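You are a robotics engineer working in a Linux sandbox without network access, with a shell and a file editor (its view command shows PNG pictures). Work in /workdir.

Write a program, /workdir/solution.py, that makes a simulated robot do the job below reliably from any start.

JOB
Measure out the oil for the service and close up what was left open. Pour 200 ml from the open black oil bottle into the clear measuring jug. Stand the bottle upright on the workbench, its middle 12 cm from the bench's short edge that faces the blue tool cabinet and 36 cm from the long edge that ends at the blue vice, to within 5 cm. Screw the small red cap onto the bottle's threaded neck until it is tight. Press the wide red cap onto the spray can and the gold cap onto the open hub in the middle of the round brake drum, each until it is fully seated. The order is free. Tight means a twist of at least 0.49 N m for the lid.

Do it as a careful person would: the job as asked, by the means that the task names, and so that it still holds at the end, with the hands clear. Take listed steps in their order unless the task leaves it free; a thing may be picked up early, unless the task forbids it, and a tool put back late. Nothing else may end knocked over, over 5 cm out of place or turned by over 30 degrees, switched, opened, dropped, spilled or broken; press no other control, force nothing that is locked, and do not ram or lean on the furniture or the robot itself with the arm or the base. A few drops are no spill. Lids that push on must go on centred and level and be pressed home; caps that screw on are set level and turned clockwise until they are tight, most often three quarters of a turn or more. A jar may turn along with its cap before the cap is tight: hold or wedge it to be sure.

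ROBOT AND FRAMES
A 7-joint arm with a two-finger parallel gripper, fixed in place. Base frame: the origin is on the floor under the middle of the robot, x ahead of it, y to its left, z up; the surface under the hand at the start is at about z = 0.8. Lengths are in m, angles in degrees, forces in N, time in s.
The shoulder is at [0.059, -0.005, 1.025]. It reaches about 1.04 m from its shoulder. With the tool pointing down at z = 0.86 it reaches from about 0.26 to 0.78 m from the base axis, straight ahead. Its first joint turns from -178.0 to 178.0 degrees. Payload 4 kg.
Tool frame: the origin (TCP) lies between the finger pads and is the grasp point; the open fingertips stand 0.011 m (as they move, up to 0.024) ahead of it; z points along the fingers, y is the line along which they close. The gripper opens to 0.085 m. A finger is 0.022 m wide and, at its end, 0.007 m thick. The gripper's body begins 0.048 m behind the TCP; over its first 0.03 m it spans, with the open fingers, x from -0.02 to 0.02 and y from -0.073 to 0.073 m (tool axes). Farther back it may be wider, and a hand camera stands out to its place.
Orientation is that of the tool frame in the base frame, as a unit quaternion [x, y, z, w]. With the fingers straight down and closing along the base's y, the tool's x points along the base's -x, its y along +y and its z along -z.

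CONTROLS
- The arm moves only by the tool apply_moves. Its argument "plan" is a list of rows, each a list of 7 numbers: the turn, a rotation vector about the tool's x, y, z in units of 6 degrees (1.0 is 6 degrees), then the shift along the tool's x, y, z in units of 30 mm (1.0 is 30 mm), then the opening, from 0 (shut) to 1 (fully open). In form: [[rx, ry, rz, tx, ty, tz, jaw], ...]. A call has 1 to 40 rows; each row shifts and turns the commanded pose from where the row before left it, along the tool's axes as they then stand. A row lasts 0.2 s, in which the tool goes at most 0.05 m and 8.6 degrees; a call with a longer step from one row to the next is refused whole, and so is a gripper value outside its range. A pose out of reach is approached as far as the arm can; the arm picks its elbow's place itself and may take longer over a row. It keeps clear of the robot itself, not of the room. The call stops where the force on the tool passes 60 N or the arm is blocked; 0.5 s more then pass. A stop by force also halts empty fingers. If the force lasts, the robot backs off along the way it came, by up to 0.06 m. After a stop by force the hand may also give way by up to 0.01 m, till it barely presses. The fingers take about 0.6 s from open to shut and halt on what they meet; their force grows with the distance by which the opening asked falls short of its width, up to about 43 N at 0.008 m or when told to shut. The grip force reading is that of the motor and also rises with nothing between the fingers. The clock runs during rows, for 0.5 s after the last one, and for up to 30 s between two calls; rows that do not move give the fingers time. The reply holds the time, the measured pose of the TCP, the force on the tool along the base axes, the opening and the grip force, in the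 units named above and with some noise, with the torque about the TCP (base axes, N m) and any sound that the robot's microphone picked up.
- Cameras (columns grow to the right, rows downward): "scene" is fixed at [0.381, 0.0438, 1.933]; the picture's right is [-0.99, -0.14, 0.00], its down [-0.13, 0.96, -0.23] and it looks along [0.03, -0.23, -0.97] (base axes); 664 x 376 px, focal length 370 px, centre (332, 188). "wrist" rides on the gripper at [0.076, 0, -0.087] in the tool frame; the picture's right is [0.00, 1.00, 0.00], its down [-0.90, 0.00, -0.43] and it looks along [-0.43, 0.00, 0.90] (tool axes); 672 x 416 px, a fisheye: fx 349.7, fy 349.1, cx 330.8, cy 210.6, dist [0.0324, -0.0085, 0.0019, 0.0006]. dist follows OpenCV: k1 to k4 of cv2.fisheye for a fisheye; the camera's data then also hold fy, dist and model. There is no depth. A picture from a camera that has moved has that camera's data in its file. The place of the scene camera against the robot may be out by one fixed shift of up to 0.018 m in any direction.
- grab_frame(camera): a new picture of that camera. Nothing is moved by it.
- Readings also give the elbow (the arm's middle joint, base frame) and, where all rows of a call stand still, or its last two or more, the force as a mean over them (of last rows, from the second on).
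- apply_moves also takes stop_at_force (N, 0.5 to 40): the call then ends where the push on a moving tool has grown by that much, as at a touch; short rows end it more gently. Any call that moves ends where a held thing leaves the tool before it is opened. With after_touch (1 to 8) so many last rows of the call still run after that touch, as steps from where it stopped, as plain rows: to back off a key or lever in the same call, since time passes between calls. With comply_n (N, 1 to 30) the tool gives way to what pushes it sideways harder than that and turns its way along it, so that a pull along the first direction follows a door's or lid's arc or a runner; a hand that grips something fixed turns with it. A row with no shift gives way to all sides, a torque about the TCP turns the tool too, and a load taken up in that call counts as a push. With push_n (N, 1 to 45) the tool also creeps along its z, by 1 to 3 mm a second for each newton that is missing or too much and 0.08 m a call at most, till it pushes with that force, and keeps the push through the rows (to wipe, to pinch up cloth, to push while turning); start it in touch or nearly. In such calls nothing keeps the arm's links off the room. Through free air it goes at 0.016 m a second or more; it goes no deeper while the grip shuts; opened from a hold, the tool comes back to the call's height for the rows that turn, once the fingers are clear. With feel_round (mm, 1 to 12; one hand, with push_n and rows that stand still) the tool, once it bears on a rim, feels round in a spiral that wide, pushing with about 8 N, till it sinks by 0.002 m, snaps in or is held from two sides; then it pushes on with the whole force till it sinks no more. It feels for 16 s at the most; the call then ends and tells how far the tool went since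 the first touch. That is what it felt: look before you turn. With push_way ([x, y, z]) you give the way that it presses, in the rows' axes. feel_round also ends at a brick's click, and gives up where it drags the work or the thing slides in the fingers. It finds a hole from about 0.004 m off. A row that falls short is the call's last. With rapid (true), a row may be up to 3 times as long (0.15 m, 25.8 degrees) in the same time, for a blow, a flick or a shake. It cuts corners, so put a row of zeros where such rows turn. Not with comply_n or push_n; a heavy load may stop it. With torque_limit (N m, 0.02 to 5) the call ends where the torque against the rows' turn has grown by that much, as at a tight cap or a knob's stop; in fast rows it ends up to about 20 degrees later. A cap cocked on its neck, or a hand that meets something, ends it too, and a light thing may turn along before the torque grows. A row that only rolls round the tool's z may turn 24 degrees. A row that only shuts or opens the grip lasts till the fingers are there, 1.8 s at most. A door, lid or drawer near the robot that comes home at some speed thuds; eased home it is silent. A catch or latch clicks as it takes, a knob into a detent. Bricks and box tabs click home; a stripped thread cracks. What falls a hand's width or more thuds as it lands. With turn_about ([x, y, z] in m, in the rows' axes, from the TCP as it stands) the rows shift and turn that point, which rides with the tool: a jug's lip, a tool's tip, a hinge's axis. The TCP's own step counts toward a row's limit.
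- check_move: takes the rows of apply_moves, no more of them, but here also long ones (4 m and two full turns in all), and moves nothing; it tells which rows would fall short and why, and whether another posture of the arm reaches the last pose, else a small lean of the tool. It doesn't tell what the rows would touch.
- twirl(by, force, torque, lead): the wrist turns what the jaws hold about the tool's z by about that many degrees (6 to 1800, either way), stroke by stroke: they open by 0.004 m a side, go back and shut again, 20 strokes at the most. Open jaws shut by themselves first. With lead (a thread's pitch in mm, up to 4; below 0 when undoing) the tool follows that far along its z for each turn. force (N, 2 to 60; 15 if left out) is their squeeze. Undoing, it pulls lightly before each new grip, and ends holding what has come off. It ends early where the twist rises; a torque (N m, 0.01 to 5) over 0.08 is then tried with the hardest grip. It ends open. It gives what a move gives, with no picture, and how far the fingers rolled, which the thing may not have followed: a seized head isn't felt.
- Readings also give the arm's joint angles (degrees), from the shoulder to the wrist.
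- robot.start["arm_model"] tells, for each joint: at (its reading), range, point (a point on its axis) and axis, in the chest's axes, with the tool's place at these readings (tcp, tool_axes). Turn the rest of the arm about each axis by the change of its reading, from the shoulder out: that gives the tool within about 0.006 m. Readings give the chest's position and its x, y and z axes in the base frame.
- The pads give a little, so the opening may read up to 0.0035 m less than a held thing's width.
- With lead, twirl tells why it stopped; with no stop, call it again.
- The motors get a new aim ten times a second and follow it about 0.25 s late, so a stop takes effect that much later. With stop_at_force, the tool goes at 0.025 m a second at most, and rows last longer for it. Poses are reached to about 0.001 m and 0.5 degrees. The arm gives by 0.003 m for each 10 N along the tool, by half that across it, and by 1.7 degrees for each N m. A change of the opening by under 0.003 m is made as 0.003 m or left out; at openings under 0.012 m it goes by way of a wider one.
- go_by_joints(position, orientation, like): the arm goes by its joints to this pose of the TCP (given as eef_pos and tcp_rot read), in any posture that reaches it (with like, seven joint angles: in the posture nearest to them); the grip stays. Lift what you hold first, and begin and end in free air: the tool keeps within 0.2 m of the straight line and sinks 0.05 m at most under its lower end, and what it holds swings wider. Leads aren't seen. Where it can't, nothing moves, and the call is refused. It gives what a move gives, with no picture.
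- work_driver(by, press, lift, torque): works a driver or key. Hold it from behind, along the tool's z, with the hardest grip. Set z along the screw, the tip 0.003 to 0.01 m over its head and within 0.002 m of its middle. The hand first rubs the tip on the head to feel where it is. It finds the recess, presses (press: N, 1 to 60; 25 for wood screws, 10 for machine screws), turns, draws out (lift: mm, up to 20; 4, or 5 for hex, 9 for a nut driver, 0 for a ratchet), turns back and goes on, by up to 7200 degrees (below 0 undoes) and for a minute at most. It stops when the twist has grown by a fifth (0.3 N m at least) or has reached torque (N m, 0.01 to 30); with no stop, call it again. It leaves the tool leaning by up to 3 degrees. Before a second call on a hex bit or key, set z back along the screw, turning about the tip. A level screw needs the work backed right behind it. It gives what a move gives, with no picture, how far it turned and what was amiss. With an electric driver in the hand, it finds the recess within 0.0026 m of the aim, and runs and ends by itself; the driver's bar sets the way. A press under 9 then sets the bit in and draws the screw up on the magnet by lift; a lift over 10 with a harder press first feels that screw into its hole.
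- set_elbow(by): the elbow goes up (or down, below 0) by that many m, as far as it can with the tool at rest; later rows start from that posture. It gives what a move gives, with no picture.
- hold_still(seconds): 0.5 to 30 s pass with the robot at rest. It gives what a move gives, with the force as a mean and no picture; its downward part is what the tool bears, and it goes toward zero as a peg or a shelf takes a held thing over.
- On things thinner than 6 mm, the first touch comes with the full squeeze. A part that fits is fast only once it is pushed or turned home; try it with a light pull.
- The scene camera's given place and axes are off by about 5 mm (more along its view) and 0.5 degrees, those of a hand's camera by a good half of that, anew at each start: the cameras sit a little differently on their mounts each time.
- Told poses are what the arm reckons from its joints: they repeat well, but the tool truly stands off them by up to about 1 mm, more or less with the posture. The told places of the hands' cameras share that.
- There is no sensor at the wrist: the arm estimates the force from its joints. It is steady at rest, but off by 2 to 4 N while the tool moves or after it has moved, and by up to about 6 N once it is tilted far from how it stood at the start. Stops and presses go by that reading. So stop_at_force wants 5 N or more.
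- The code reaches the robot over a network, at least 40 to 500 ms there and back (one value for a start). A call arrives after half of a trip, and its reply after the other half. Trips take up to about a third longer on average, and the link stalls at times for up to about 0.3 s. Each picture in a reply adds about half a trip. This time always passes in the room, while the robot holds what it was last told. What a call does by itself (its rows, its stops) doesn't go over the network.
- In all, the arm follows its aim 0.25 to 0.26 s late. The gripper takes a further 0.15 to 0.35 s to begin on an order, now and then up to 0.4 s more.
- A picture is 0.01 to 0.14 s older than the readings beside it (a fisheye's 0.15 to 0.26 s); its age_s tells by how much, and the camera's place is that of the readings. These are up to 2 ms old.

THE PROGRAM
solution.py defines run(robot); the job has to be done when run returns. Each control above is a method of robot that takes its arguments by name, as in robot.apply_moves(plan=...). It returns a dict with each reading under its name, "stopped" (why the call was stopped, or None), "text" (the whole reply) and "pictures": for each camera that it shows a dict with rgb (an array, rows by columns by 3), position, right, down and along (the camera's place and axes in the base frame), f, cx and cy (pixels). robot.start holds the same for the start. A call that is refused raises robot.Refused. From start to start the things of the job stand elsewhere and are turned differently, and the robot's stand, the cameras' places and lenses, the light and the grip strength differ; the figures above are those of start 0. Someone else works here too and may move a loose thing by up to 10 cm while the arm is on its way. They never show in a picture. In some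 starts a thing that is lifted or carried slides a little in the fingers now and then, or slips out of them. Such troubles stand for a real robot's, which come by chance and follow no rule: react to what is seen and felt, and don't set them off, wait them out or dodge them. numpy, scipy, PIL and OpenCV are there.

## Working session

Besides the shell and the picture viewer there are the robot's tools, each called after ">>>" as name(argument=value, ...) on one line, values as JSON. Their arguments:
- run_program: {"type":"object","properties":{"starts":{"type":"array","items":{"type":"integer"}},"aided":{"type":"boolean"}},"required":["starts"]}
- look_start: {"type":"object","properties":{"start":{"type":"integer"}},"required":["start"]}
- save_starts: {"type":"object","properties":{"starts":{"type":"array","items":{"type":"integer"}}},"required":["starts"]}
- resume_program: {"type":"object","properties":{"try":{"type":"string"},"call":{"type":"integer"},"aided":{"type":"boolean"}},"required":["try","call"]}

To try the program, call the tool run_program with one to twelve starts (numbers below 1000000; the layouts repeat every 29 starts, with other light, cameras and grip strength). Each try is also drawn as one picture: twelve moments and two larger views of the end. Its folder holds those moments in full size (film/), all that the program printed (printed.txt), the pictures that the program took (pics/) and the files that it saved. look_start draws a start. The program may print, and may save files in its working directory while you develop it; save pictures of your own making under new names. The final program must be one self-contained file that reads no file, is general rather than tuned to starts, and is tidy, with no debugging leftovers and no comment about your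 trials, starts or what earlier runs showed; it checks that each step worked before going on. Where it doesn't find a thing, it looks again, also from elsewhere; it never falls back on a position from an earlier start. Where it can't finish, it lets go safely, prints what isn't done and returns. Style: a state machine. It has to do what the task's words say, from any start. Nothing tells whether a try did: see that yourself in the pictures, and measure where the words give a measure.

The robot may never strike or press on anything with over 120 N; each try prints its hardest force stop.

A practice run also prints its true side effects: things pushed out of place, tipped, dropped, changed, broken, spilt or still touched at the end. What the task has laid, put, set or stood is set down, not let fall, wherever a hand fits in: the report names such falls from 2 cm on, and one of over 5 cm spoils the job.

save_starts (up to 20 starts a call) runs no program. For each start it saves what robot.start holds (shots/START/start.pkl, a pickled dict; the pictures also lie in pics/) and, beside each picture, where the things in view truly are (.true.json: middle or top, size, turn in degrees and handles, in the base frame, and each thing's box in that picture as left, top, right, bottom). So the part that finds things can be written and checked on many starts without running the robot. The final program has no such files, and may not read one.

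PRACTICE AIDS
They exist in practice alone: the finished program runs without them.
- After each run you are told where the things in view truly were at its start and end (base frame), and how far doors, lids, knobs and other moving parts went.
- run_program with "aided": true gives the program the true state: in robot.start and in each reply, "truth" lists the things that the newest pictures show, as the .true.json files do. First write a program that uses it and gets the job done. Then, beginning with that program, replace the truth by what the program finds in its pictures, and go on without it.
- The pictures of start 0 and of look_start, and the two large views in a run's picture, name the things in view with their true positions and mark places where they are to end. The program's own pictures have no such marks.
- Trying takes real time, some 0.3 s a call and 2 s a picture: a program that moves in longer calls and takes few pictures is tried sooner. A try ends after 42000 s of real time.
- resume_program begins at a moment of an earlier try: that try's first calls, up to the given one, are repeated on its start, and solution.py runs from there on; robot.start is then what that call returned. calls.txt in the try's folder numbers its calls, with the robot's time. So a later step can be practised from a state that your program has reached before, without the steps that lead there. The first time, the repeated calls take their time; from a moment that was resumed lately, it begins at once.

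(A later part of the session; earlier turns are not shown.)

```bash
cd /workdir/runs/028_start8; ls -l --time-style=full-iso v*.pkl log.txt film.png| awk '{print $7,$9}' | cut -c1-8,19- | tr '\n' ' '; echo; grep roll log.txt | cut -c1-140 | head -90; cat ../028_start33/log.txt | grep -n "stopped\|MOVED" | cut -c1-260
```

```text
00:00:00 film.png 04:41:07 log.txt 03:40:05 v01.pkl 03:40:09 v02.pkl 03:40:13 v03.pkl 03:40:16 v04.pkl 03:40:20 v05.pkl 03:40:23 v06.pkl 03:40:48 v07.pkl 03:40:55 v08.pkl 03:41:10 v09.pkl 03:41:30 v10.pkl 03:41:34 v11.pkl 03:41:53 v12.pkl 03:42:25 v13.pkl 03:42:36 v14.pkl 03:43:00 v15.pkl 04:03:17 v16.pkl 04:17:53 v17.pkl 04:35:17 v18.pkl 04:35:58 v19.pkl 04:36:09 v20.pkl 04:36:41 v21.pkl 04:36:47 v22.pkl 04:37:15 v23.pkl 
  61.8       roll -0.0 az 0.1 T [0.05, -0.26, 0.25] F [0.3, -1.3, -0.3] [0.7671, 0.206, 0.9122]
  70.8       roll 0.1 az -0.3 T [-0.05, -0.15, 0.14] F [0.5, -0.7, -2.0] [0.769, 0.2055, 0.9738]
  96.3       roll 0.1 az 61.0 T [-0.27, -0.14, 0.12] F [-0.8, -0.1, 1.2] [0.6249, 0.6394, 1.0156]
 115.3       roll -0.1 az 60.4 T [-0.37, -0.2, -0.11] F [0.5, 2.1, -0.3] [0.6266, 0.6412, 1.0806]
 439.3       roll -0.0 az 200.4 T [-0.06, -0.13, 0.11] F [0.4, 0.1, -0.8] [0.3567, 0.4306, 1.072]
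 440.9       roll -0.0 az 200.4 T [-0.16, -0.17, 0.06] F [0.8, 0.4, -1.3] [0.3565, 0.4314, 1.0504]
 477.7       roll 0.3 az 90.1 T [-0.02, -0.49, 0.07] F [1.5, -0.6, -5.7] [0.3876, 0.2357, 1.0332]
 478.8       roll 0.3 az 90.1 T [-0.01, -0.49, 0.07] F [1.7, -0.6, -5.1] [0.3876, 0.2359, 1.0332]
 479.8       roll 0.3 az 90.1 T [-0.03, -0.48, 0.07] F [1.8, -0.5, -5.0] [0.3876, 0.2358, 1.0332]
 480.8       roll 0.3 az 90.1 T [-0.03, -0.49, 0.07] F [1.7, -0.4, -4.9] [0.3876, 0.2358, 1.0332]
 481.8       roll 0.3 az 90.1 T [-0.01, -0.48, 0.06] F [1.7, -0.6, -5.2] [0.3876, 0.2358, 1.0332]
 482.9       roll 0.3 az 90.1 T [-0.02, -0.47, 0.07] F [1.8, -0.5, -4.9] [0.3876, 0.2358, 1.0332]
 483.9       roll 0.3 az 90.1 T [-0.03, -0.47, 0.08] F [1.7, -0.4, -5.0] [0.3876, 0.2358, 1.0332]
 484.9       roll 0.3 az 90.1 T [-0.04, -0.46, 0.07] F [1.9, -0.3, -5.0] [0.3876, 0.2358, 1.0332]
 487.4       roll 1.0 az 88.4 T [-0.1, -0.19, 0.25] F [-0.4, -3.0, 14.3] [0.3887, 0.2349, 1.0311]
 488.4       roll 1.0 az 87.2 T [0.04, -0.05, 0.49] F [0.8, -2.6, 14.0] [0.389, 0.2349, 1.0311]
 489.4       roll 1.0 az 85.1 T [-0.17, 0.38, 0.59] F [2.9, -2.3, 13.9] [0.3894, 0.2348, 1.031]
 490.4       roll 1.0 az 83.2 T [-0.14, 0.32, 0.64] F [3.6, -2.7, 13.2] [0.3894, 0.2349, 1.0311]
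 491.5       roll 1.0 az 81.0 T [-0.26, 0.33, 0.63] F [4.5, -2.7, 13.5] [0.3894, 0.2347, 1.0312]
 492.5       roll 0.3 az 80.8 T [-0.13, 0.1, 0.55] F [4.3, -2.7, 12.9] [0.3898, 0.2349, 1.0311]
 493.5       roll 0.3 az 80.8 T [-0.34, 0.14, 0.38] F [3.9, -2.1, 12.8] [0.3899, 0.2348, 1.0311]
 494.7       roll 0.3 az 80.8 T [-0.25, 0.27, 0.37] F [3.1, -2.3, 13.0] [0.3897, 0.2349, 1.0311]
 495.8       roll 0.3 az 80.6 T [-0.17, 0.33, 0.33] F [2.7, -2.3, 13.4] [0.3892, 0.2351, 1.0311]
 496.8       roll 0.3 az 80.6 T [-0.13, 0.34, 0.29] F [2.3, -2.2, 13.4] [0.389, 0.2352, 1.0311]
 497.8       roll 0.3 az 80.5 T [-0.07, 0.34, 0.29] F [2.2, -2.5, 13.5] [0.3887, 0.2353, 1.0313]
 498.9       roll 1.0 az 79.4 T [-0.04, 0.2, 0.68] F [3.3, -3.1, 12.6] [0.3895, 0.2356, 1.0313]
 499.9       roll 0.3 az 78.9 T [0.03, 0.24, 0.68] F [3.8, -3.2, 13.3] [0.3895, 0.2359, 1.0314]
 500.9       roll 0.3 az 78.7 T [0.03, 0.19, 0.59] F [3.8, -2.8, 13.1] [0.3894, 0.236, 1.0313]
 502.0       roll 0.3 az 78.6 T [0.04, 0.14, 0.55] F [3.5, -2.6, 13.0] [0.3894, 0.236, 1.0313]
 503.0       roll 0.3 az 78.6 T [0.05, 0.12, 0.53] F [3.6, -2.6, 13.1] [0.3894, 0.236, 1.0313]
 504.0       roll 0.3 az 78.6 T [-0.01, 0.09, 0.49] F [4.1, -2.5, 12.7] [0.3896, 0.236, 1.0313]
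 505.0       roll 0.3 az 78.6 T [-0.05, 0.06, 0.48] F [4.2, -2.3, 12.7] [0.3897, 0.2359, 1.0313]
 506.0       roll 1.0 az 77.1 T [-0.17, 0.07, 0.68] F [5.1, -2.1, 12.3] [0.39, 0.2356, 1.0313]
 507.1       roll 0.3 az 76.9 T [-0.15, 0.11, 0.58] F [4.1, -2.4, 12.2] [0.3898, 0.2358, 1.0313]
 508.1       roll 0.3 az 76.8 T [-0.17, 0.1, 0.55] F [4.2, -2.5, 12.2] [0.3898, 0.2358, 1.0313]
 509.1       roll 0.3 az 76.8 T [-0.24, 0.04, 0.55] F [4.1, -2.2, 12.3] [0.39, 0.2357, 1.0313]
 510.1       roll 0.3 az 76.8 T [-0.22, 0.06, 0.54] F [4.4, -2.3, 11.8] [0.3903, 0.2354, 1.0308]
 511.2       roll 0.3 az 76.9 T [-0.24, 0.03, 0.57] F [4.2, -2.4, 12.2] [0.3903, 0.2354, 1.0308]
 512.2       roll 0.3 az 76.9 T [-0.24, 0.05, 0.57] F [4.5, -2.4, 11.9] [0.3904, 0.2354, 1.0308]
 513.2       roll 1.0 az 75.3 T [-0.15, -0.06, 0.76] F [4.9, -2.6, 12.1] [0.3902, 0.2354, 1.0308]
 514.2       roll 0.3 az 74.9 T [-0.19, -0.02, 0.6] F [5.0, -2.0, 12.6] [0.3901, 0.2355, 1.0309]
 515.3       roll 0.3 az 74.9 T [-0.23, -0.11, 0.62] F [5.1, -1.7, 12.3] [0.3901, 0.2355, 1.0309]
 516.3       roll 0.3 az 74.8 T [-0.2, -0.14, 0.54] F [4.8, -1.7, 12.4] [0.39, 0.2355, 1.0309]
 517.3       roll 0.3 az 74.7 T [-0.2, -0.09, 0.51] F [4.6, -1.7, 12.2] [0.3899, 0.2356, 1.0308]
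 518.3       roll 0.3 az 74.7 T [-0.2, -0.07, 0.46] F [4.3, -1.6, 12.3] [0.3898, 0.2357, 1.0311]
 519.3       roll 0.3 az 74.6 T [-0.22, -0.05, 0.4] F [4.0, -1.5, 12.4] [0.3897, 0.2357, 1.0311]
 520.4       roll 1.0 az 73.0 T [-0.09, -0.18, 0.56] F [3.7, -1.8, 10.9] [0.3902, 0.2352, 1.0308]
 521.4       roll 0.3 az 72.8 T [-0.11, -0.17, 0.49] F [3.5, -1.7, 11.1] [0.39, 0.2353, 1.0309]
 522.4       roll 0.3 az 72.8 T [-0.14, -0.22, 0.45] F [3.3, -1.5, 10.9] [0.39, 0.2353, 1.0309]
 523.4       roll 0.3 az 72.8 T [-0.12, -0.21, 0.44] F [3.3, -1.7, 11.0] [0.39, 0.2353, 1.0308]
 524.4       roll 0.3 az 72.8 T [-0.11, -0.21, 0.44] F [3.3, -1.7, 10.9] [0.39, 0.2353, 1.0308]
 525.5       roll 0.3 az 72.8 T [-0.12, -0.21, 0.43] F [3.3, -1.7, 11.0] [0.39, 0.2353, 1.0308]
 526.5       roll 0.3 az 72.8 T [-0.14, -0.2, 0.43] F [3.3, -1.6, 10.8] [0.39, 0.2353, 1.0308]
 527.5       roll 1.0 az 71.3 T [-0.27, -0.38, 0.72] F [4.5, -1.7, 10.4] [0.3903, 0.2351, 1.0309]
 528.6       roll 0.3 az 70.8 T [-0.19, -0.43, 0.55] F [3.8, -2.0, 11.8] [0.3903, 0.2352, 1.0309]
 529.6       roll 0.3 az 70.8 T [-0.24, -0.53, 0.43] F [3.8, -1.7, 12.2] [0.3901, 0.2353, 1.0309]
 530.7       roll 0.3 az 70.7 T [-0.2, -0.46, 0.48] F [4.1, -2.0, 12.3] [0.3901, 0.2352, 1.0309]
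 531.7       roll 0.3 az 70.7 T [-0.22, -0.46, 0.47] F [4.1, -1.8, 12.5] [0.3901, 0.2352, 1.0309]
 532.7       roll 0.3 az 70.7 T [-0.2, -0.45, 0.47] F [4.1, -1.9, 12.4] [0.3901, 0.2352, 1.0309]
 533.8       roll 0.3 az 70.7 T [-0.22, -0.47, 0.47] F [4.0, -1.9, 12.4] [0.3902, 0.2352, 1.0309]
 534.8       roll 1.0 az 69.1 T [-0.16, -0.38, 0.56] F [4.9, -2.6, 12.4] [0.3908, 0.2352, 1.0309]
 535.8       roll 0.3 az 69.1 T [-0.18, -0.38, 0.54] F [4.9, -2.5, 12.2] [0.3908, 0.2352, 1.0309]
 536.8       roll 0.3 az 69.1 T [-0.18, -0.41, 0.54] F [4.7, -2.4, 12.2] [0.3907, 0.2352, 1.0309]
 537.9       roll 0.3 az 69.1 T [-0.16, -0.4, 0.53] F [4.8, -2.6, 12.4] [0.3907, 0.2352, 1.0309]
 538.9       roll 0.3 az 68.9 T [-0.08, -0.32, 0.54] F [4.3, -3.0, 12.8] [0.3909, 0.2352, 1.0309]
 539.9       roll 0.3 az 68.9 T [-0.09, -0.37, 0.5] F [4.1, -2.8, 12.6] [0.3908, 0.2352, 1.0309]
 540.9       roll 0.3 az 68.8 T [-0.1, -0.38, 0.5] F [4.1, -2.6, 12.4] [0.3908, 0.2353, 1.0309]
 541.9       roll 1.0 az 67.2 T [-0.11, -0.49, 0.5] F [4.2, -1.6, 12.1] [0.3911, 0.2351, 1.031]
 543.0       roll 0.3 az 67.2 T [-0.15, -0.52, 0.54] F [4.2, -2.3, 12.1] [0.3908, 0.2354, 1.031]
 544.0       roll 0.3 az 67.2 T [-0.15, -0.5, 0.52] F [4.2, -2.2, 12.2] [0.3907, 0.2355, 1.031]
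 545.0       roll 0.3 az 67.2 T [-0.16, -0.57, 0.52] F [4.0, -2.2, 12.0] [0.3907, 0.2355, 1.031]
 546.1       roll 0.3 az 67.0 T [-0.13, -0.55, 0.5] F [3.9, -2.4, 12.3] [0.3907, 0.2355, 1.031]
 547.1       roll 0.3 az 66.9 T [-0.12, -0.5, 0.47] F [4.0, -1.2, 11.8] [0.3909, 0.2354, 1.031]
 548.1       roll 0.3 az 66.7 T [-0.16, -0.52, 0.46] F [4.0, -1.0, 11.9] [0.391, 0.2354, 1.031]
 549.1       roll 1.0 az 65.2 T [-0.12, -0.49, 0.54] F [4.8, -2.5, 14.8] [0.3916, 0.2352, 1.0314]
 550.2       roll 1.0 az 62.8 T [-0.29, -0.75, 0.44] F [5.3, -1.0, 12.7] [0.3921, 0.235, 1.0314]
 551.2       roll 1.0 az 60.9 T [-0.18, -0.58, 0.5] F [6.2, -1.5, 11.0] [0.3919, 0.235, 1.0315]
 552.2       roll 1.0 az 59.0 T [0.04, -0.49, 0.53] F [6.6, -3.5, 11.0] [0.3922, 0.235, 1.0313]
 553.2       roll 1.0 az 56.8 T [-0.06, -0.62, 0.53] F [7.9, -3.6, 10.7] [0.3922, 0.235, 1.0313]
 554.2       roll 1.0 az 55.0 T [-0.19, -0.79, 0.64] F [6.5, -1.8, 10.3] [0.3917, 0.2354, 1.0314]
 555.3       roll 1.0 az 53.1 T [-0.44, -0.82, 0.61] F [6.4, -2.0, 9.8] [0.3917, 0.2354, 1.0315]
 556.3       roll 0.3 az 53.0 T [-0.35, -0.79, 0.77] F [6.6, -1.7, 10.0] [0.3918, 0.2357, 1.0317]
 557.3       roll 0.3 az 53.1 T [-0.39, -0.81, 0.8] F [6.7, -1.8, 10.1] [0.3918, 0.2357, 1.0317]
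 558.3       roll 0.3 az 53.0 T [-0.42, -0.79, 0.78] F [7.0, -1.7, 10.2] [0.3919, 0.2356, 1.0318]
 559.4       roll 0.3 az 52.9 T [-0.53, -0.81, 0.79] F [8.3, -2.1, 10.4] [0.392, 0.2356, 1.0318]
 560.4       roll 0.3 az 52.9 T [-0.56, -0.92, 0.78] F [8.1, -2.1, 10.0] [0.392, 0.2356, 1.0318]
 561.4       roll 0.3 az 53.0 T [-0.61, -0.93, 0.82] F [8.3, -2.1, 10.0] [0.392, 0.2356, 1.0318]
20:  85.6    #44 apply_moves {'push_n': 45} [0.7174, -0.0811, 0.9183] F [0.1, 0.1, -1.5] w 0.0 heard: snap|stopped in row 3: the force on the tool passed its limit at 70 N (the readings are from after the stop); the commanded pose is now the measured one
21:  85.6    MOVED gold cap [0.718, -0.076, 0.88] (t=82.6) -> [0.718, -0.076, 0.875] yaw -169.0 tilt 0
```

View /workdir/runs/028_start8/film.png

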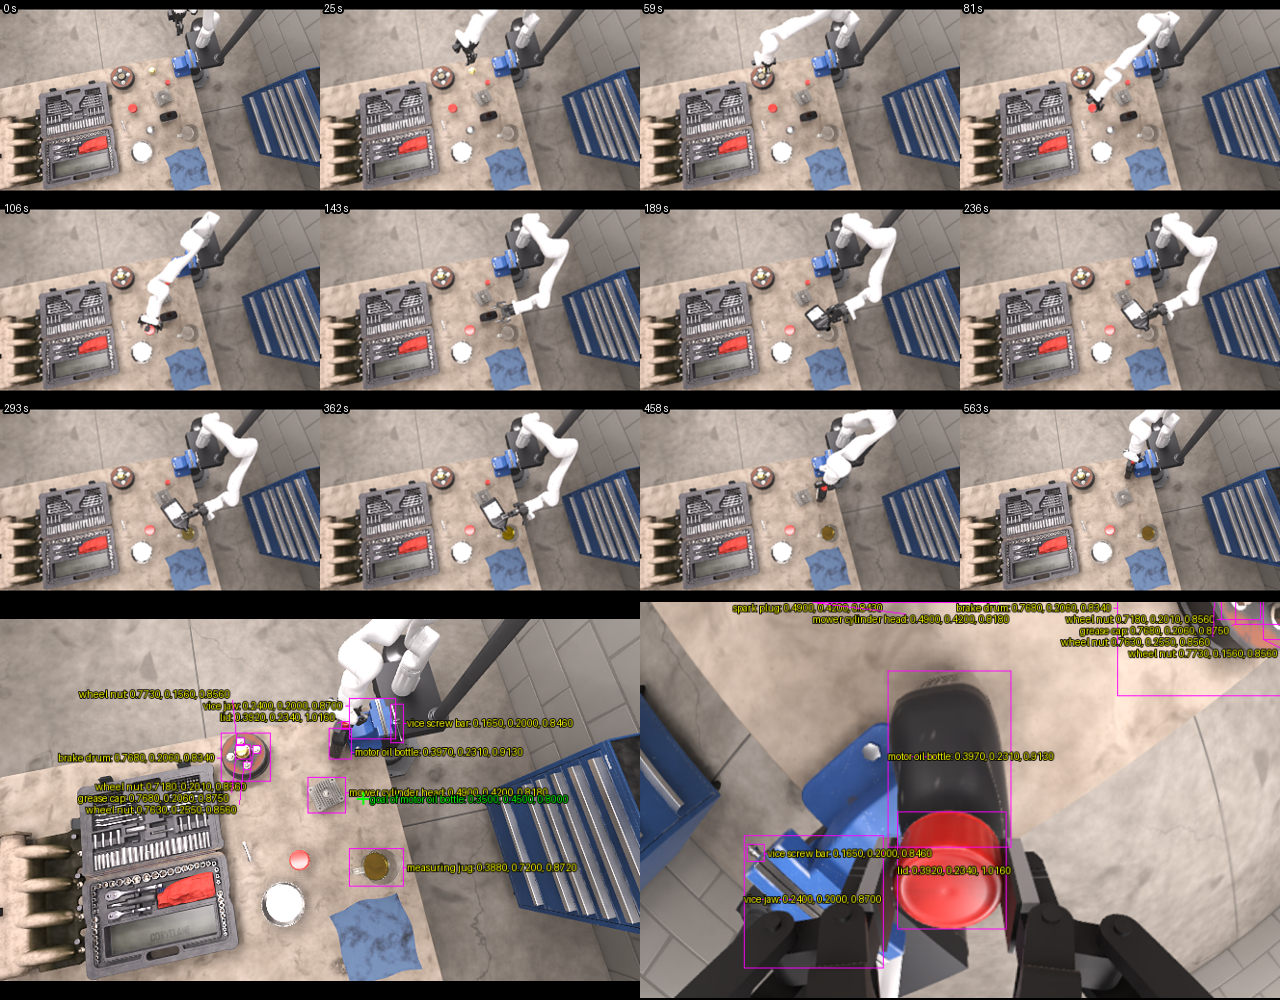

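```bash
cd /workdir; sed -n 8,24p runs/028_start33/log.txt | cut -c1-250; for r in 2 6 8; do sed -n 9,18p runs/028_start$r/log.txt | grep -v roll| cut -c1-170; done; ls -l --time-style=full-iso runs/00[4-7]_start4/ | awk '{print $7,$9}' | cut -c1-8,19- | tr '\n' ' '
```

```text
  58.6      holds [0.05]  ->  w 0.0497 26.6 z 0.8834
  58.6 #28 set_cap gold cap
  65.4    held gold cap err(tool) [0.4 0.7 0.1] tilt 0 model 0.0 w 0.0497
  65.4   refit gold cap [-8.3  0.9  5.7] 6.5
  65.4   v09 spot drum moved 1.2 q [0.86 0.86 0.05 0.05 0.05] err [ 0.2 -0.2]
  65.4       roll 0.1 az 263.7 T [0.07, 0.02, -0.08] F [0.0, -0.2, 0.5] [0.7179, -0.0801, 0.9378]
  67.0       roll -0.1 az 263.7 T [0.16, 0.01, 0.11] F [-0.2, -1.0, 0.6] [0.719, -0.0797, 0.9147]
  69.4      holds [0.05]  ->  w 0.0497 26.5 z 0.9008
  69.4    #36 apply_moves {'push_n': 24} [0.7185, -0.0769, 0.899] F [-8.9, 3.6, 24.2] w 0.0497 
  76.6 #39 press_cap gold cap
  79.6    #42 apply_moves {'push_n': 20} [0.7177, -0.082, 0.9226] F [-5.7, -0.5, 19.8] w 0.0 
  82.6    #43 apply_moves {'push_n': 33} [0.7168, -0.0811, 0.92] F [-13.8, 0.8, 32.9] w 0.0 
  85.6    #44 apply_moves {'push_n': 45} [0.7174, -0.0811, 0.9183] F [0.1, 0.1, -1.5] w 0.0 heard: snap|stopped in row 3: the force on the tool passed its limit at 70 N (the readings are from after the stop); the commanded pose is now the measured on
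  85.6    MOVED gold cap [0.718, -0.076, 0.88] (t=82.6) -> [0.718, -0.076, 0.875] yaw -169.0 tilt 0
  90.4 #47 check_cap gold cap
  90.4 #47 choose gold cap
  90.4 #47 take_cap wide cap
  62.9 #28 set_cap gold cap
  67.5    held gold cap err(tool) [-0.5 -0.5 -0.1] tilt 0 model 0.3 w 0.0496
  67.5   v09 spot drum moved 0.7 q [0.83 0.83 0.08 0.05 0.04] err [-0.1  0.2]
  71.5    #34 apply_moves {'stop_at_force': 7} [0.5907, -0.5591, 0.8979] F [-1.6, 1.4, 1.4] w 0.0496 stopped in row 5: the force on the tool changed by as much as was ask
  73.8      holds [0.05]  ->  w 0.0496 37.5 z 0.8979
  73.8    #35 apply_moves {'push_n': 24} [0.5914, -0.5594, 0.8958] F [-5.6, 6.5, 22.0] w 0.0496 
  82.5 #38 press_cap gold cap
  86.1    #41 apply_moves {'push_n': 20} [0.59, -0.5589, 0.9179] F [-7.7, 5.7, 19.9] w 0.0 
  56.4 #28 set_cap gold cap
  60.7    held gold cap err(tool) [ 1.  -0.4  0.9] tilt 0 model 0.2 w 0.0495
  60.7   v09 spot drum moved 0.4 q [0.77 0.77 0.15 0.03 0.06] err [-1.6  0.3]
  63.7    #34 apply_moves {'stop_at_force': 7} [0.8036, -0.2095, 0.9] F [2.3, -1.5, 0.7] w 0.0495 stopped in row 5: the force on the tool changed by as much as was asked;
  65.6    #35 apply_moves {'push_n': 10, 'feel_round': 5} [0.804, -0.2098, 0.8952] F [-1.2, -0.8, 1.7] w 0.0495 the tool went since the first touch: [0.0002, 0.0, -0.0047
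  70.0      holds [0.05]  ->  w 0.0495 29.7 z 0.8952
  70.0    #36 apply_moves {'push_n': 24} [0.8042, -0.2102, 0.8926] F [-9.9, 1.8, 23.7] w 0.0502 
  77.5 #39 check_cap gold cap
  42.9   v07 spot gold cap moved 0.9 q [1.02 1.02 0.22 0.22 0.18] err [-0.2 -0.1]
  48.7   v08 spot gold cap moved 1.1 q [1.   1.   0.16 0.1  0.1 ] err [ 0.9 -0.2]
  54.6      holds [0.05]  ->  w 0.0496 38.5 z 0.8355
  56.1      holds [0.05]  ->  w 0.0496 38.5 z 0.8858
  56.1 #34 set_cap gold cap
  60.2    held gold cap err(tool) [-0.6  0.2 -0.3] tilt 0 model 0.2 w 0.0496
  60.2   v09 spot drum moved 0.8 q [0.94 0.94 0.09 0.04 0.04] err [ 0.  -0.4]
  62.8    #40 apply_moves {'stop_at_force': 7} [0.7687, 0.2054, 0.8965] F [0.8, 0.0, 0.7] w 0.0496 stopped in row 4: the force on the tool changed by as much as was asked
  64.7      holds [0.05]  ->  w 0.0496 38.4 z 0.8965
    20:46:30 bottle_top.pkl 20:46:32 bottle_top2.pkl 00:00:00 calls.txt 20:46:17 can_top.pkl 20:46:19 can_top2.pkl 20:46:07 drum_top.pkl 20:46:08 drum_top2.pkl 20:46:39 film 00:00:00 film.png 20:45:48 first.pkl 20:46:00 gold_top.pkl 20:46:02 gold_top2.pkl 20:46:25 jug_top.pkl 20:46:27 jug_top2.pkl 20:45:53 lid_top.pkl 20:45:55 lid_top2.pkl 20:46:34 pics 20:46:34 printed.txt 20:46:12 red_top.pkl 20:46:14 red_top2.pkl 20:46:34 scene.pkl 20:45:46 solution.py       20:48:28 bottle_wide.pkl 00:00:00 calls.txt 20:48:48 can_obl.pkl 20:48:43 can_side.pkl 20:48:54 drum_obl.pkl 20:48:59 drum_side.pkl 20:49:27 film 00:00:00 film.png 20:48:16 hand_shut.pkl 20:48:10 hand_side.pkl 20:48:14 hand_top.pkl 20:49:14 jug_side.pkl 20:49:14 pics 20:49:14 printed.txt 20:48:16 shut.pkl 20:48:01 solution.py       21:00:53 back.pkl 00:00:00 calls.txt 21:01:09 done.pkl 21:01:26 film 00:00:00 film.png 21:01:14 jug1.pkl 21:01:18 jug2.pkl 20:51:19 lift.pkl 21:01:04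 low.pkl 20:51:32 over.pkl 20:51:32 over_s.pkl 21:01:18 pics 20:51:10 pre.pkl 21:01:16 printed.txt 20:51:46 s43.pkl 20:51:53 s46.pkl 20:52:00 s49.pkl 20:52:07 s52.pkl 20:52:14 s55.pkl 20:52:22 s58.pkl 20:52:30 s61.pkl 20:52:37 s64.pkl 20:52:45 s67.pkl 20:52:53 s70.pkl 20:53:00 s73.pkl 20:53:43 s76.pkl 20:54:32 s79.pkl 20:56:08 s82.pkl 20:59:24 s85.pkl 20:51:15 shut.pkl 20:50:58 solution.py 20:59:32 tilted.pkl 20:51:28 up.pkl       00:33:32 back.pkl 00:00:00 calls.txt 00:33:45 done.pkl 00:36:29 film 00:00:00 film.png 00:33:51 jug1.pkl 00:33:54 jug2.pkl 00:36:04 pics 00:36:02 printed.txt 22:29:44 s85.pkl 23:38:21 s88.pkl 00:30:12 s91.pkl 21:12:08 solution.py 00:34:03 top0.pkl 00:34:11 top1.pkl 00:35:56 top2.pkl 00:36:04 top3.pkl 
```

```bash
cd /workdir; cut -c1-150 runs/006_start4/printed.txt | head -120
```

```text
a plan [-0.2 -2.8  0.  79.4 -0.1 73.4  0.3]
  at t 7.5 p [0.5, 0.0006, 1.2499] F [-0.5, -3.4, -1.0] T [0.53, -0.33, 0.33] w 0.0851 g 0.1 q [-11.1, -2.7, -10.1, 79.3, -1.0, 73.2, 0.7] stop None [
b plan [ 42.2  -2.1  -0.2  84.5   9.3  58.7 -14.4]
  at t 10.7 p [0.4498, 0.3005, 1.2498] F [-0.1, -0.7, -1.4] T [0.6, -0.43, 0.32] w 0.0851 g 0.0 q [26.6, -1.7, -15.0, 84.1, 8.3, 58.5, -13.5] stop Non
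c plan [ 77.1   3.7   0.8  92.7  48.3  64.  -75.7]
  at t 14.6 p [0.3683, 0.3919, 1.2102] F [2.3, -2.7, -3.1] T [0.86, -0.36, 0.53] w 0.0851 g 0.1 q [72.7, 4.0, -3.8, 92.3, 48.4, 64.6, -75.9] stop None
d plan [ -71.8 -102.6   -5.   116.3  -63.8   99.8   10.7]
refused it found no way there; nothing moved
pre t 17.2 p [0.2688, 0.2906, 0.9302] F [0.5, -4.2, -3.9] T [0.51, -0.46, 0.93] w 0.0851 g 0.0 q [102.7, 40.9, -1.5, 128.2, 66.6, 75.3, -170.2] stop N
g t 19.7 p [0.3249, 0.2842, 0.909] F [-2.8, -3.6, -2.2] T [0.28, -0.46, 0.79] w 0.0851 g 0.1 q [95.8, 44.0, 2.3, 130.9, 76.9, 69.7, -174.1] stop None 
still t 21.4 p [0.3245, 0.2844, 0.9094] F [-2.9, -3.6, -2.2] T [0.28, -0.45, 0.79] w 0.0851 g 0.1 q [95.9, 43.9, 2.2, 131.0, 76.9, 69.7, -174.1] stop 
shut t 24.9 p [0.3243, 0.284, 0.9097] F [2.1, -2.7, -3.9] T [0.42, -0.71, 0.56] w 0.0552 g 37.2 q [96.0, 44.0, 2.3, 131.0, 76.8, 69.8, -174.4] stop No
    {'name': 'motor oil bottle', 'centre': [0.354, 0.281, 0.912], 'yaw': 174.0, 'tilt': 0, 'foot_top_z': [0.8, 1.023]}
    {'name': 'measuring jug', 'centre': [0.357, 0.444, 0.872], 'yaw': 167.0, 'tilt': 0, 'foot_top_z': [0.8, 0.945], 'handles': [[0.278, 0.461, 0.88]]}
lift t 28.0 p [0.3242, 0.2853, 0.9296] F [-0.9, -3.4, -9.6] T [0.43, -0.58, 0.54] w 0.0552 g 37.1 q [95.6, 40.0, 2.0, 130.8, 75.6, 70.6, -170.1] stop 
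    {'name': 'motor oil bottle', 'centre': [0.354, 0.282, 0.931], 'yaw': 174.0, 'tilt': 0, 'foot_top_z': [0.819, 1.043]}
    {'name': 'measuring jug', 'centre': [0.357, 0.444, 0.872], 'yaw': 167.0, 'tilt': 0, 'foot_top_z': [0.8, 0.945], 'handles': [[0.278, 0.461, 0.88]]}
zero t 29.4 p [0.3241, 0.2853, 0.9296] F [-0.9, -3.4, -9.7] T [0.43, -0.58, 0.54] w 0.0552 g 37.2 q [95.6, 40.0, 2.0, 130.8, 75.6, 70.6, -170.1] stop 
zero t 30.6 p [0.3241, 0.2853, 0.9296] F [-0.9, -3.4, -9.6] T [0.43, -0.57, 0.53] w 0.0552 g 36.6 q [95.6, 40.0, 2.0, 130.8, 75.6, 70.6, -170.1] stop 
zero t 31.9 p [0.3241, 0.2853, 0.9296] F [-1.0, -3.4, -9.6] T [0.44, -0.57, 0.54] w 0.0552 g 37.6 q [95.6, 40.0, 2.0, 130.8, 75.6, 70.6, -170.1] stop 
time: 31.9
eef_pos: [0.3241, 0.2853, 0.9296]
tcp_rot: [0.819, -0.049, 0.571, 0.035]
force: [-1.0, -3.4, -9.6]
mean force: [-0.91, -3.39, -9.59]
torque: [0.44, -0.57, 0.54]
gripper_width: 0.0552
grasp_force: 37.6
joint angles: [95.6, 40.0, 2.0, 130.8, 75.6, 70.6, -170.1]
elbow: [0.0391, 0.27, 1.3471]
joints allow a turn about the tool's z of: [10.0, -350.0]
chest position: [0.0001, 0.0001, 1.0248]
chest axes: [[1.0, 0.0, -0.0001], [0.0, 1.0, -0.0001], [0.0001, 0.0001, 1.0]]
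up t 36.1 p [0.324, 0.2847, 1.1094] F [-1.7, -2.8, -7.7] T [0.44, -0.06, 0.47] w 0.0552 g 37.0 q [94.3, 13.3, 0.3, 120.6, 67.7, 84.0, -134.6] stop Non
    {'name': 'motor oil bottle', 'centre': [0.354, 0.282, 1.112], 'yaw': 173.0, 'tilt': 0, 'foot_top_z': [1.0, 1.224]}
    {'name': 'measuring jug', 'centre': [0.357, 0.444, 0.872], 'yaw': 167.0, 'tilt': 0, 'foot_top_z': [0.8, 0.945], 'handles': [[0.278, 0.461, 0.88]]}
over t 39.5 p [0.3878, 0.3086, 1.0829] F [-0.4, -3.0, -8.9] T [0.6, -0.49, 0.71] w 0.0552 g 36.9 q [78.3, 1.8, 7.7, 142.8, 116.7, 48.5, -146.1] stop N
    {'name': 'motor oil bottle', 'centre': [0.415, 0.322, 1.085], 'yaw': -154.0, 'tilt': 1, 'foot_top_z': [0.973, 1.197]}
    {'name': 'measuring jug', 'centre': [0.357, 0.444, 0.872], 'yaw': 167.0, 'tilt': 0, 'foot_top_z': [0.8, 0.945], 'handles': [[0.278, 0.461, 0.88]]}
40 t 45.3 p [0.3792, 0.3248, 1.0261] F [0.5, -2.3, -8.2] T [0.64, -0.23, 0.6] w 0.0552 g 37.8 q [87.3, 24.1, 4.4, 138.9, 103.0, 68.3, -121.8] stop Non
43 51.4 [[1.0, -2.7, -8.1], [0.9, -2.7, -8.2], [1.0, -2.6, -8.1]] [0.98, -2.66, -8.12] [0.62, -0.22, 0.86] [89.3, 26.7, 5.9, 138.6, 102.4, 69.5, -120.
    {'name': 'motor oil bottle', 'centre': [0.405, 0.341, 1.022], 'yaw': -155.0, 'tilt': 43, 'foot_top_z': [0.921, 1.124]}
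    {'name': 'measuring jug', 'centre': [0.357, 0.444, 0.872], 'yaw': 167.0, 'tilt': 0, 'foot_top_z': [0.8, 0.945], 'handles': [[0.278, 0.461, 0.88]]}
46 57.7 [[1.3, -3.7, -9.4], [1.3, -3.7, -9.5], [1.4, -3.7, -9.4]] [1.35, -3.71, -9.44] [0.65, -0.3, 1.02] [89.6, 28.3, 5.9, 138.0, 101.8, 70.1, -119.0
    {'name': 'motor oil bottle', 'centre': [0.405, 0.343, 1.017], 'yaw': -155.0, 'tilt': 46, 'foot_top_z': [0.918, 1.116]}
    {'name': 'measuring jug', 'centre': [0.357, 0.444, 0.872], 'yaw': 167.0, 'tilt': 0, 'foot_top_z': [0.8, 0.945], 'handles': [[0.278, 0.461, 0.88]]}
49 64.0 [[-0.7, -2.7, -7.5], [-0.7, -2.7, -7.5], [-0.7, -2.7, -7.4]] [-0.68, -2.74, -7.48] [0.7, -0.22, 0.78] [90.3, 30.2, 5.9, 137.3, 100.7, 71.3, -1
    {'name': 'motor oil bottle', 'centre': [0.403, 0.345, 1.012], 'yaw': -155.0, 'tilt': 49, 'foot_top_z': [0.917, 1.108]}
    {'name': 'measuring jug', 'centre': [0.357, 0.444, 0.872], 'yaw': 167.0, 'tilt': 0, 'foot_top_z': [0.8, 0.945], 'handles': [[0.278, 0.461, 0.88]]}
52 70.3 [[0.5, -3.2, -10.8], [0.5, -3.3, -10.7], [0.5, -3.2, -10.7]] [0.48, -3.21, -10.72] [0.71, -0.49, 0.84] [90.5, 31.8, 6.1, 137.4, 100.7, 72.3, -
    {'name': 'motor oil bottle', 'centre': [0.405, 0.343, 1.009], 'yaw': -155.0, 'tilt': 52, 'foot_top_z': [0.917, 1.101]}
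    {'name': 'measuring jug', 'centre': [0.357, 0.444, 0.872], 'yaw': 167.0, 'tilt': 0, 'foot_top_z': [0.8, 0.945], 'handles': [[0.278, 0.461, 0.88]]}
55 76.8 [[0.0, -3.3, -10.2], [0.0, -3.3, -10.1], [0.0, -3.3, -10.2]] [-0.02, -3.27, -10.19] [0.59, -0.42, 0.8] [90.8, 33.7, 6.4, 137.4, 100.4, 73.5, -
    {'name': 'motor oil bottle', 'centre': [0.406, 0.341, 1.005], 'yaw': -155.0, 'tilt': 55, 'foot_top_z': [0.917, 1.093]}
    {'name': 'measuring jug', 'centre': [0.357, 0.444, 0.872], 'yaw': 167.0, 'tilt': 0, 'foot_top_z': [0.8, 0.945], 'handles': [[0.278, 0.461, 0.88]]}
58 83.1 [[-0.9, -2.5, -8.6], [-0.9, -2.3, -8.7], [-0.9, -2.4, -8.7]] [-0.9, -2.42, -8.65] [0.43, -0.27, 0.64] [91.0, 34.6, 6.6, 137.9, 100.8, 74.2, -1
    {'name': 'motor oil bottle', 'centre': [0.406, 0.339, 1.003], 'yaw': -155.0, 'tilt': 58, 'foot_top_z': [0.919, 1.087]}
    {'name': 'measuring jug', 'centre': [0.357, 0.444, 0.872], 'yaw': 167.0, 'tilt': 0, 'foot_top_z': [0.8, 0.945], 'handles': [[0.278, 0.461, 0.88]]}
61 89.4 [[0.5, -1.8, -10.8], [0.5, -1.8, -10.9], [0.5, -1.8, -10.9]] [0.45, -1.82, -10.84] [0.6, -0.49, 0.57] [91.2, 36.6, 7.0, 137.7, 100.3, 75.3, -1
    {'name': 'motor oil bottle', 'centre': [0.408, 0.336, 1.0], 'yaw': -155.0, 'tilt': 61, 'foot_top_z': [0.92, 1.079]}
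    {'name': 'measuring jug', 'centre': [0.357, 0.444, 0.872], 'yaw': 167.0, 'tilt': 0, 'foot_top_z': [0.8, 0.945], 'handles': [[0.278, 0.461, 0.88]]}
64 95.8 [[-3.2, -2.5, -9.5], [-3.3, -2.6, -9.4], [-3.3, -2.5, -9.4]] [-3.26, -2.5, -9.41] [0.61, -0.43, 0.82] [91.5, 38.0, 7.2, 137.5, 100.0, 76.1, -1
    {'name': 'motor oil bottle', 'centre': [0.408, 0.335, 0.997], 'yaw': -155.0, 'tilt': 64, 'foot_top_z': [0.921, 1.072]}
    {'name': 'measuring jug', 'centre': [0.357, 0.444, 0.872], 'yaw': 167.0, 'tilt': 0, 'foot_top_z': [0.8, 0.945], 'handles': [[0.278, 0.461, 0.88]]}
67 102.2 [[0.4, -4.5, -10.8], [0.4, -4.5, -10.7], [0.4, -4.5, -10.7]] [0.42, -4.52, -10.73] [0.69, -0.54, 0.97] [91.8, 39.7, 7.5, 138.2, 100.5, 77.4, 
    {'name': 'motor oil bottle', 'centre': [0.409, 0.333, 0.994], 'yaw': -155.0, 'tilt': 67, 'foot_top_z': [0.924, 1.065]}
    {'name': 'measuring jug', 'centre': [0.357, 0.444, 0.872], 'yaw': 167.0, 'tilt': 0, 'foot_top_z': [0.8, 0.945], 'handles': [[0.278, 0.461, 0.88]]}
70 108.5 [[-1.2, -2.5, -7.9], [-1.1, -2.6, -7.9], [-1.2, -2.5, -7.9]] [-1.17, -2.5, -7.89] [0.58, -0.33, 0.67] [92.8, 40.9, 8.9, 137.6, 99.7, 77.0, -1
    {'name': 'motor oil bottle', 'centre': [0.41, 0.332, 0.992], 'yaw': -155.0, 'tilt': 70, 'foot_top_z': [0.925, 1.058]}
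    {'name': 'measuring jug', 'centre': [0.357, 0.444, 0.872], 'yaw': 167.0, 'tilt': 0, 'foot_top_z': [0.8, 0.945], 'handles': [[0.278, 0.461, 0.88]]}
73 114.8 [[-1.6, -3.0, -10.8], [-1.6, -3.0, -10.8], [-1.6, -2.9, -10.8]] [-1.56, -2.94, -10.8] [0.56, -0.67, 0.65] [93.3, 41.7, 9.3, 137.4, 99.3, 78.2
    {'name': 'motor oil bottle', 'centre': [0.41, 0.331, 0.996], 'yaw': -155.0, 'tilt': 73, 'foot_top_z': [0.935, 1.056]}
    {'name': 'measuring jug', 'centre': [0.357, 0.444, 0.872], 'yaw': 167.0, 'tilt': 0, 'foot_top_z': [0.8, 0.945], 'handles': [[0.278, 0.461, 0.88]]}
76 121.1 [[0.3, -3.9, -8.7], [0.3, -3.8, -8.8], [0.2, -3.9, -8.7]] [0.23, -3.89, -8.72] [0.67, -0.52, 0.88] [93.5, 41.6, 9.5, 137.4, 99.0, 78.6, -102.
    {'name': 'motor oil bottle', 'centre': [0.41, 0.331, 0.999], 'yaw': -155.0, 'tilt': 76, 'foot_top_z': [0.944, 1.055]}
    {'name': 'measuring jug', 'centre': [0.357, 0.444, 0.872], 'yaw': 167.0, 'tilt': 0, 'foot_top_z': [0.8, 0.945], 'handles': [[0.278, 0.461, 0.88]]}
79 127.4 [[1.0, -4.1, -10.8], [1.0, -4.0, -10.8], [1.1, -4.1, -10.9]] [1.02, -4.08, -10.84] [0.54, -0.64, 0.88] [93.8, 42.0, 9.9, 137.7, 99.2, 79.5, -
    {'name': 'motor oil bottle', 'centre': [0.411, 0.329, 1.003], 'yaw': -155.0, 'tilt': 79, 'foot_top_z': [0.953, 1.054]}
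    {'name': 'measuring jug', 'centre': [0.357, 0.444, 0.872], 'yaw': 167.0, 'tilt': 0, 'foot_top_z': [0.8, 0.945], 'handles': [[0.278, 0.461, 0.88]]}
82 133.7 [[0.2, -2.8, -11.9], [0.2, -2.8, -11.8], [0.3, -2.8, -11.8]] [0.2, -2.83, -11.85] [0.61, -0.71, 0.74] [94.2, 42.7, 10.4, 137.3, 98.8, 80.5, -
    {'name': 'motor oil bottle', 'centre': [0.411, 0.33, 1.007], 'yaw': -155.0, 'tilt': 82, 'foot_top_z': [0.963, 1.051]}
    {'name': 'measuring jug', 'centre': [0.357, 0.444, 0.872], 'yaw': 167.0, 'tilt': 0, 'foot_top_z': [0.8, 0.945], 'handles': [[0.278, 0.461, 0.88]]}
85 140.0 [[-0.4, -3.1, -8.8], [-0.3, -3.1, -8.7], [-0.4, -3.1, -8.5]] [-0.36, -3.11, -8.56] [0.6, -0.34, 0.71] [94.5, 42.5, 10.6, 137.2, 98.4, 80.9, -
    {'name': 'motor oil bottle', 'centre': [0.41, 0.33, 1.011], 'yaw': -155.0, 'tilt': 85, 'foot_top_z': [0.971, 1.05]}
    {'name': 'measuring jug', 'centre': [0.357, 0.444, 0.872], 'yaw': 167.0, 'tilt': 0, 'foot_top_z': [0.8, 0.945], 'handles': [[0.278, 0.461, 0.88]]}
back t 150.5 p [0.3866, 0.3083, 1.082] F [-0.6, -2.4, -9.5] T [0.67, -0.52, 0.52] w 0.0552 g 37.3 q [76.3, 1.7, 5.6, 142.8, 116.2, 48.4, -146.6] stop 
    {'name': 'motor oil bottle', 'centre': [0.417, 0.323, 1.079], 'yaw': -154.0, 'tilt': 4, 'foot_top_z': [0.964, 1.194]}
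    {'name': 'measuring jug', 'centre': [0.357, 0.444, 0.872], 'yaw': 167.0, 'tilt': 0, 'foot_top_z': [0.8, 0.945], 'handles': [[0.278, 0.461, 0.88]]}
low t 157.2 p [0.3262, 0.2842, 0.9202] F [0.4, -3.4, -7.9] T [0.52, -0.23, 0.82] w 0.0552 g 36.8 q [93.1, 42.2, -1.0, 130.5, 76.5, 72.4, -172.6] stop 
    {'name': 'motor oil bottle', 'centre': [0.359, 0.281, 0.918], 'yaw': 174.0, 'tilt': 3, 'foot_top_z': [0.803, 1.032]}
    {'name': 'measuring jug', 'centre': [0.357, 0.444, 0.872], 'yaw': 167.0, 'tilt': 0, 'foot_top_z': [0.8, 0.945], 'handles': [[0.278, 0.461, 0.88]]}
  move err [ 0.0009 -0.0003  0.0158] 0.6 stopped in row 5: the force on the tool changed by as much as was asked; the commanded pose now lies on the r
down t 159.0 p [0.3251, 0.2844, 0.9158] F [2.2, -3.6, -5.6] T [0.53, -0.23, 0.8] w 0.0552 g 36.8 q [94.1, 43.2, 0.0, 130.5, 76.4, 71.9, -173.4] stop s
    {'name': 'motor oil bottle', 'centre': [0.353, 0.282, 0.911], 'yaw': 174.0, 'tilt': 0, 'foot_top_z': [0.8, 1.023]}
    {'name': 'measuring jug', 'centre': [0.357, 0.444, 0.872], 'yaw': 167.0, 'tilt': 0, 'foot_top_z': [0.8, 0.945], 'handles': [[0.278, 0.461, 0.88]]}
  move err [-0.0571  0.0626  0.0824] 46.19 None
```

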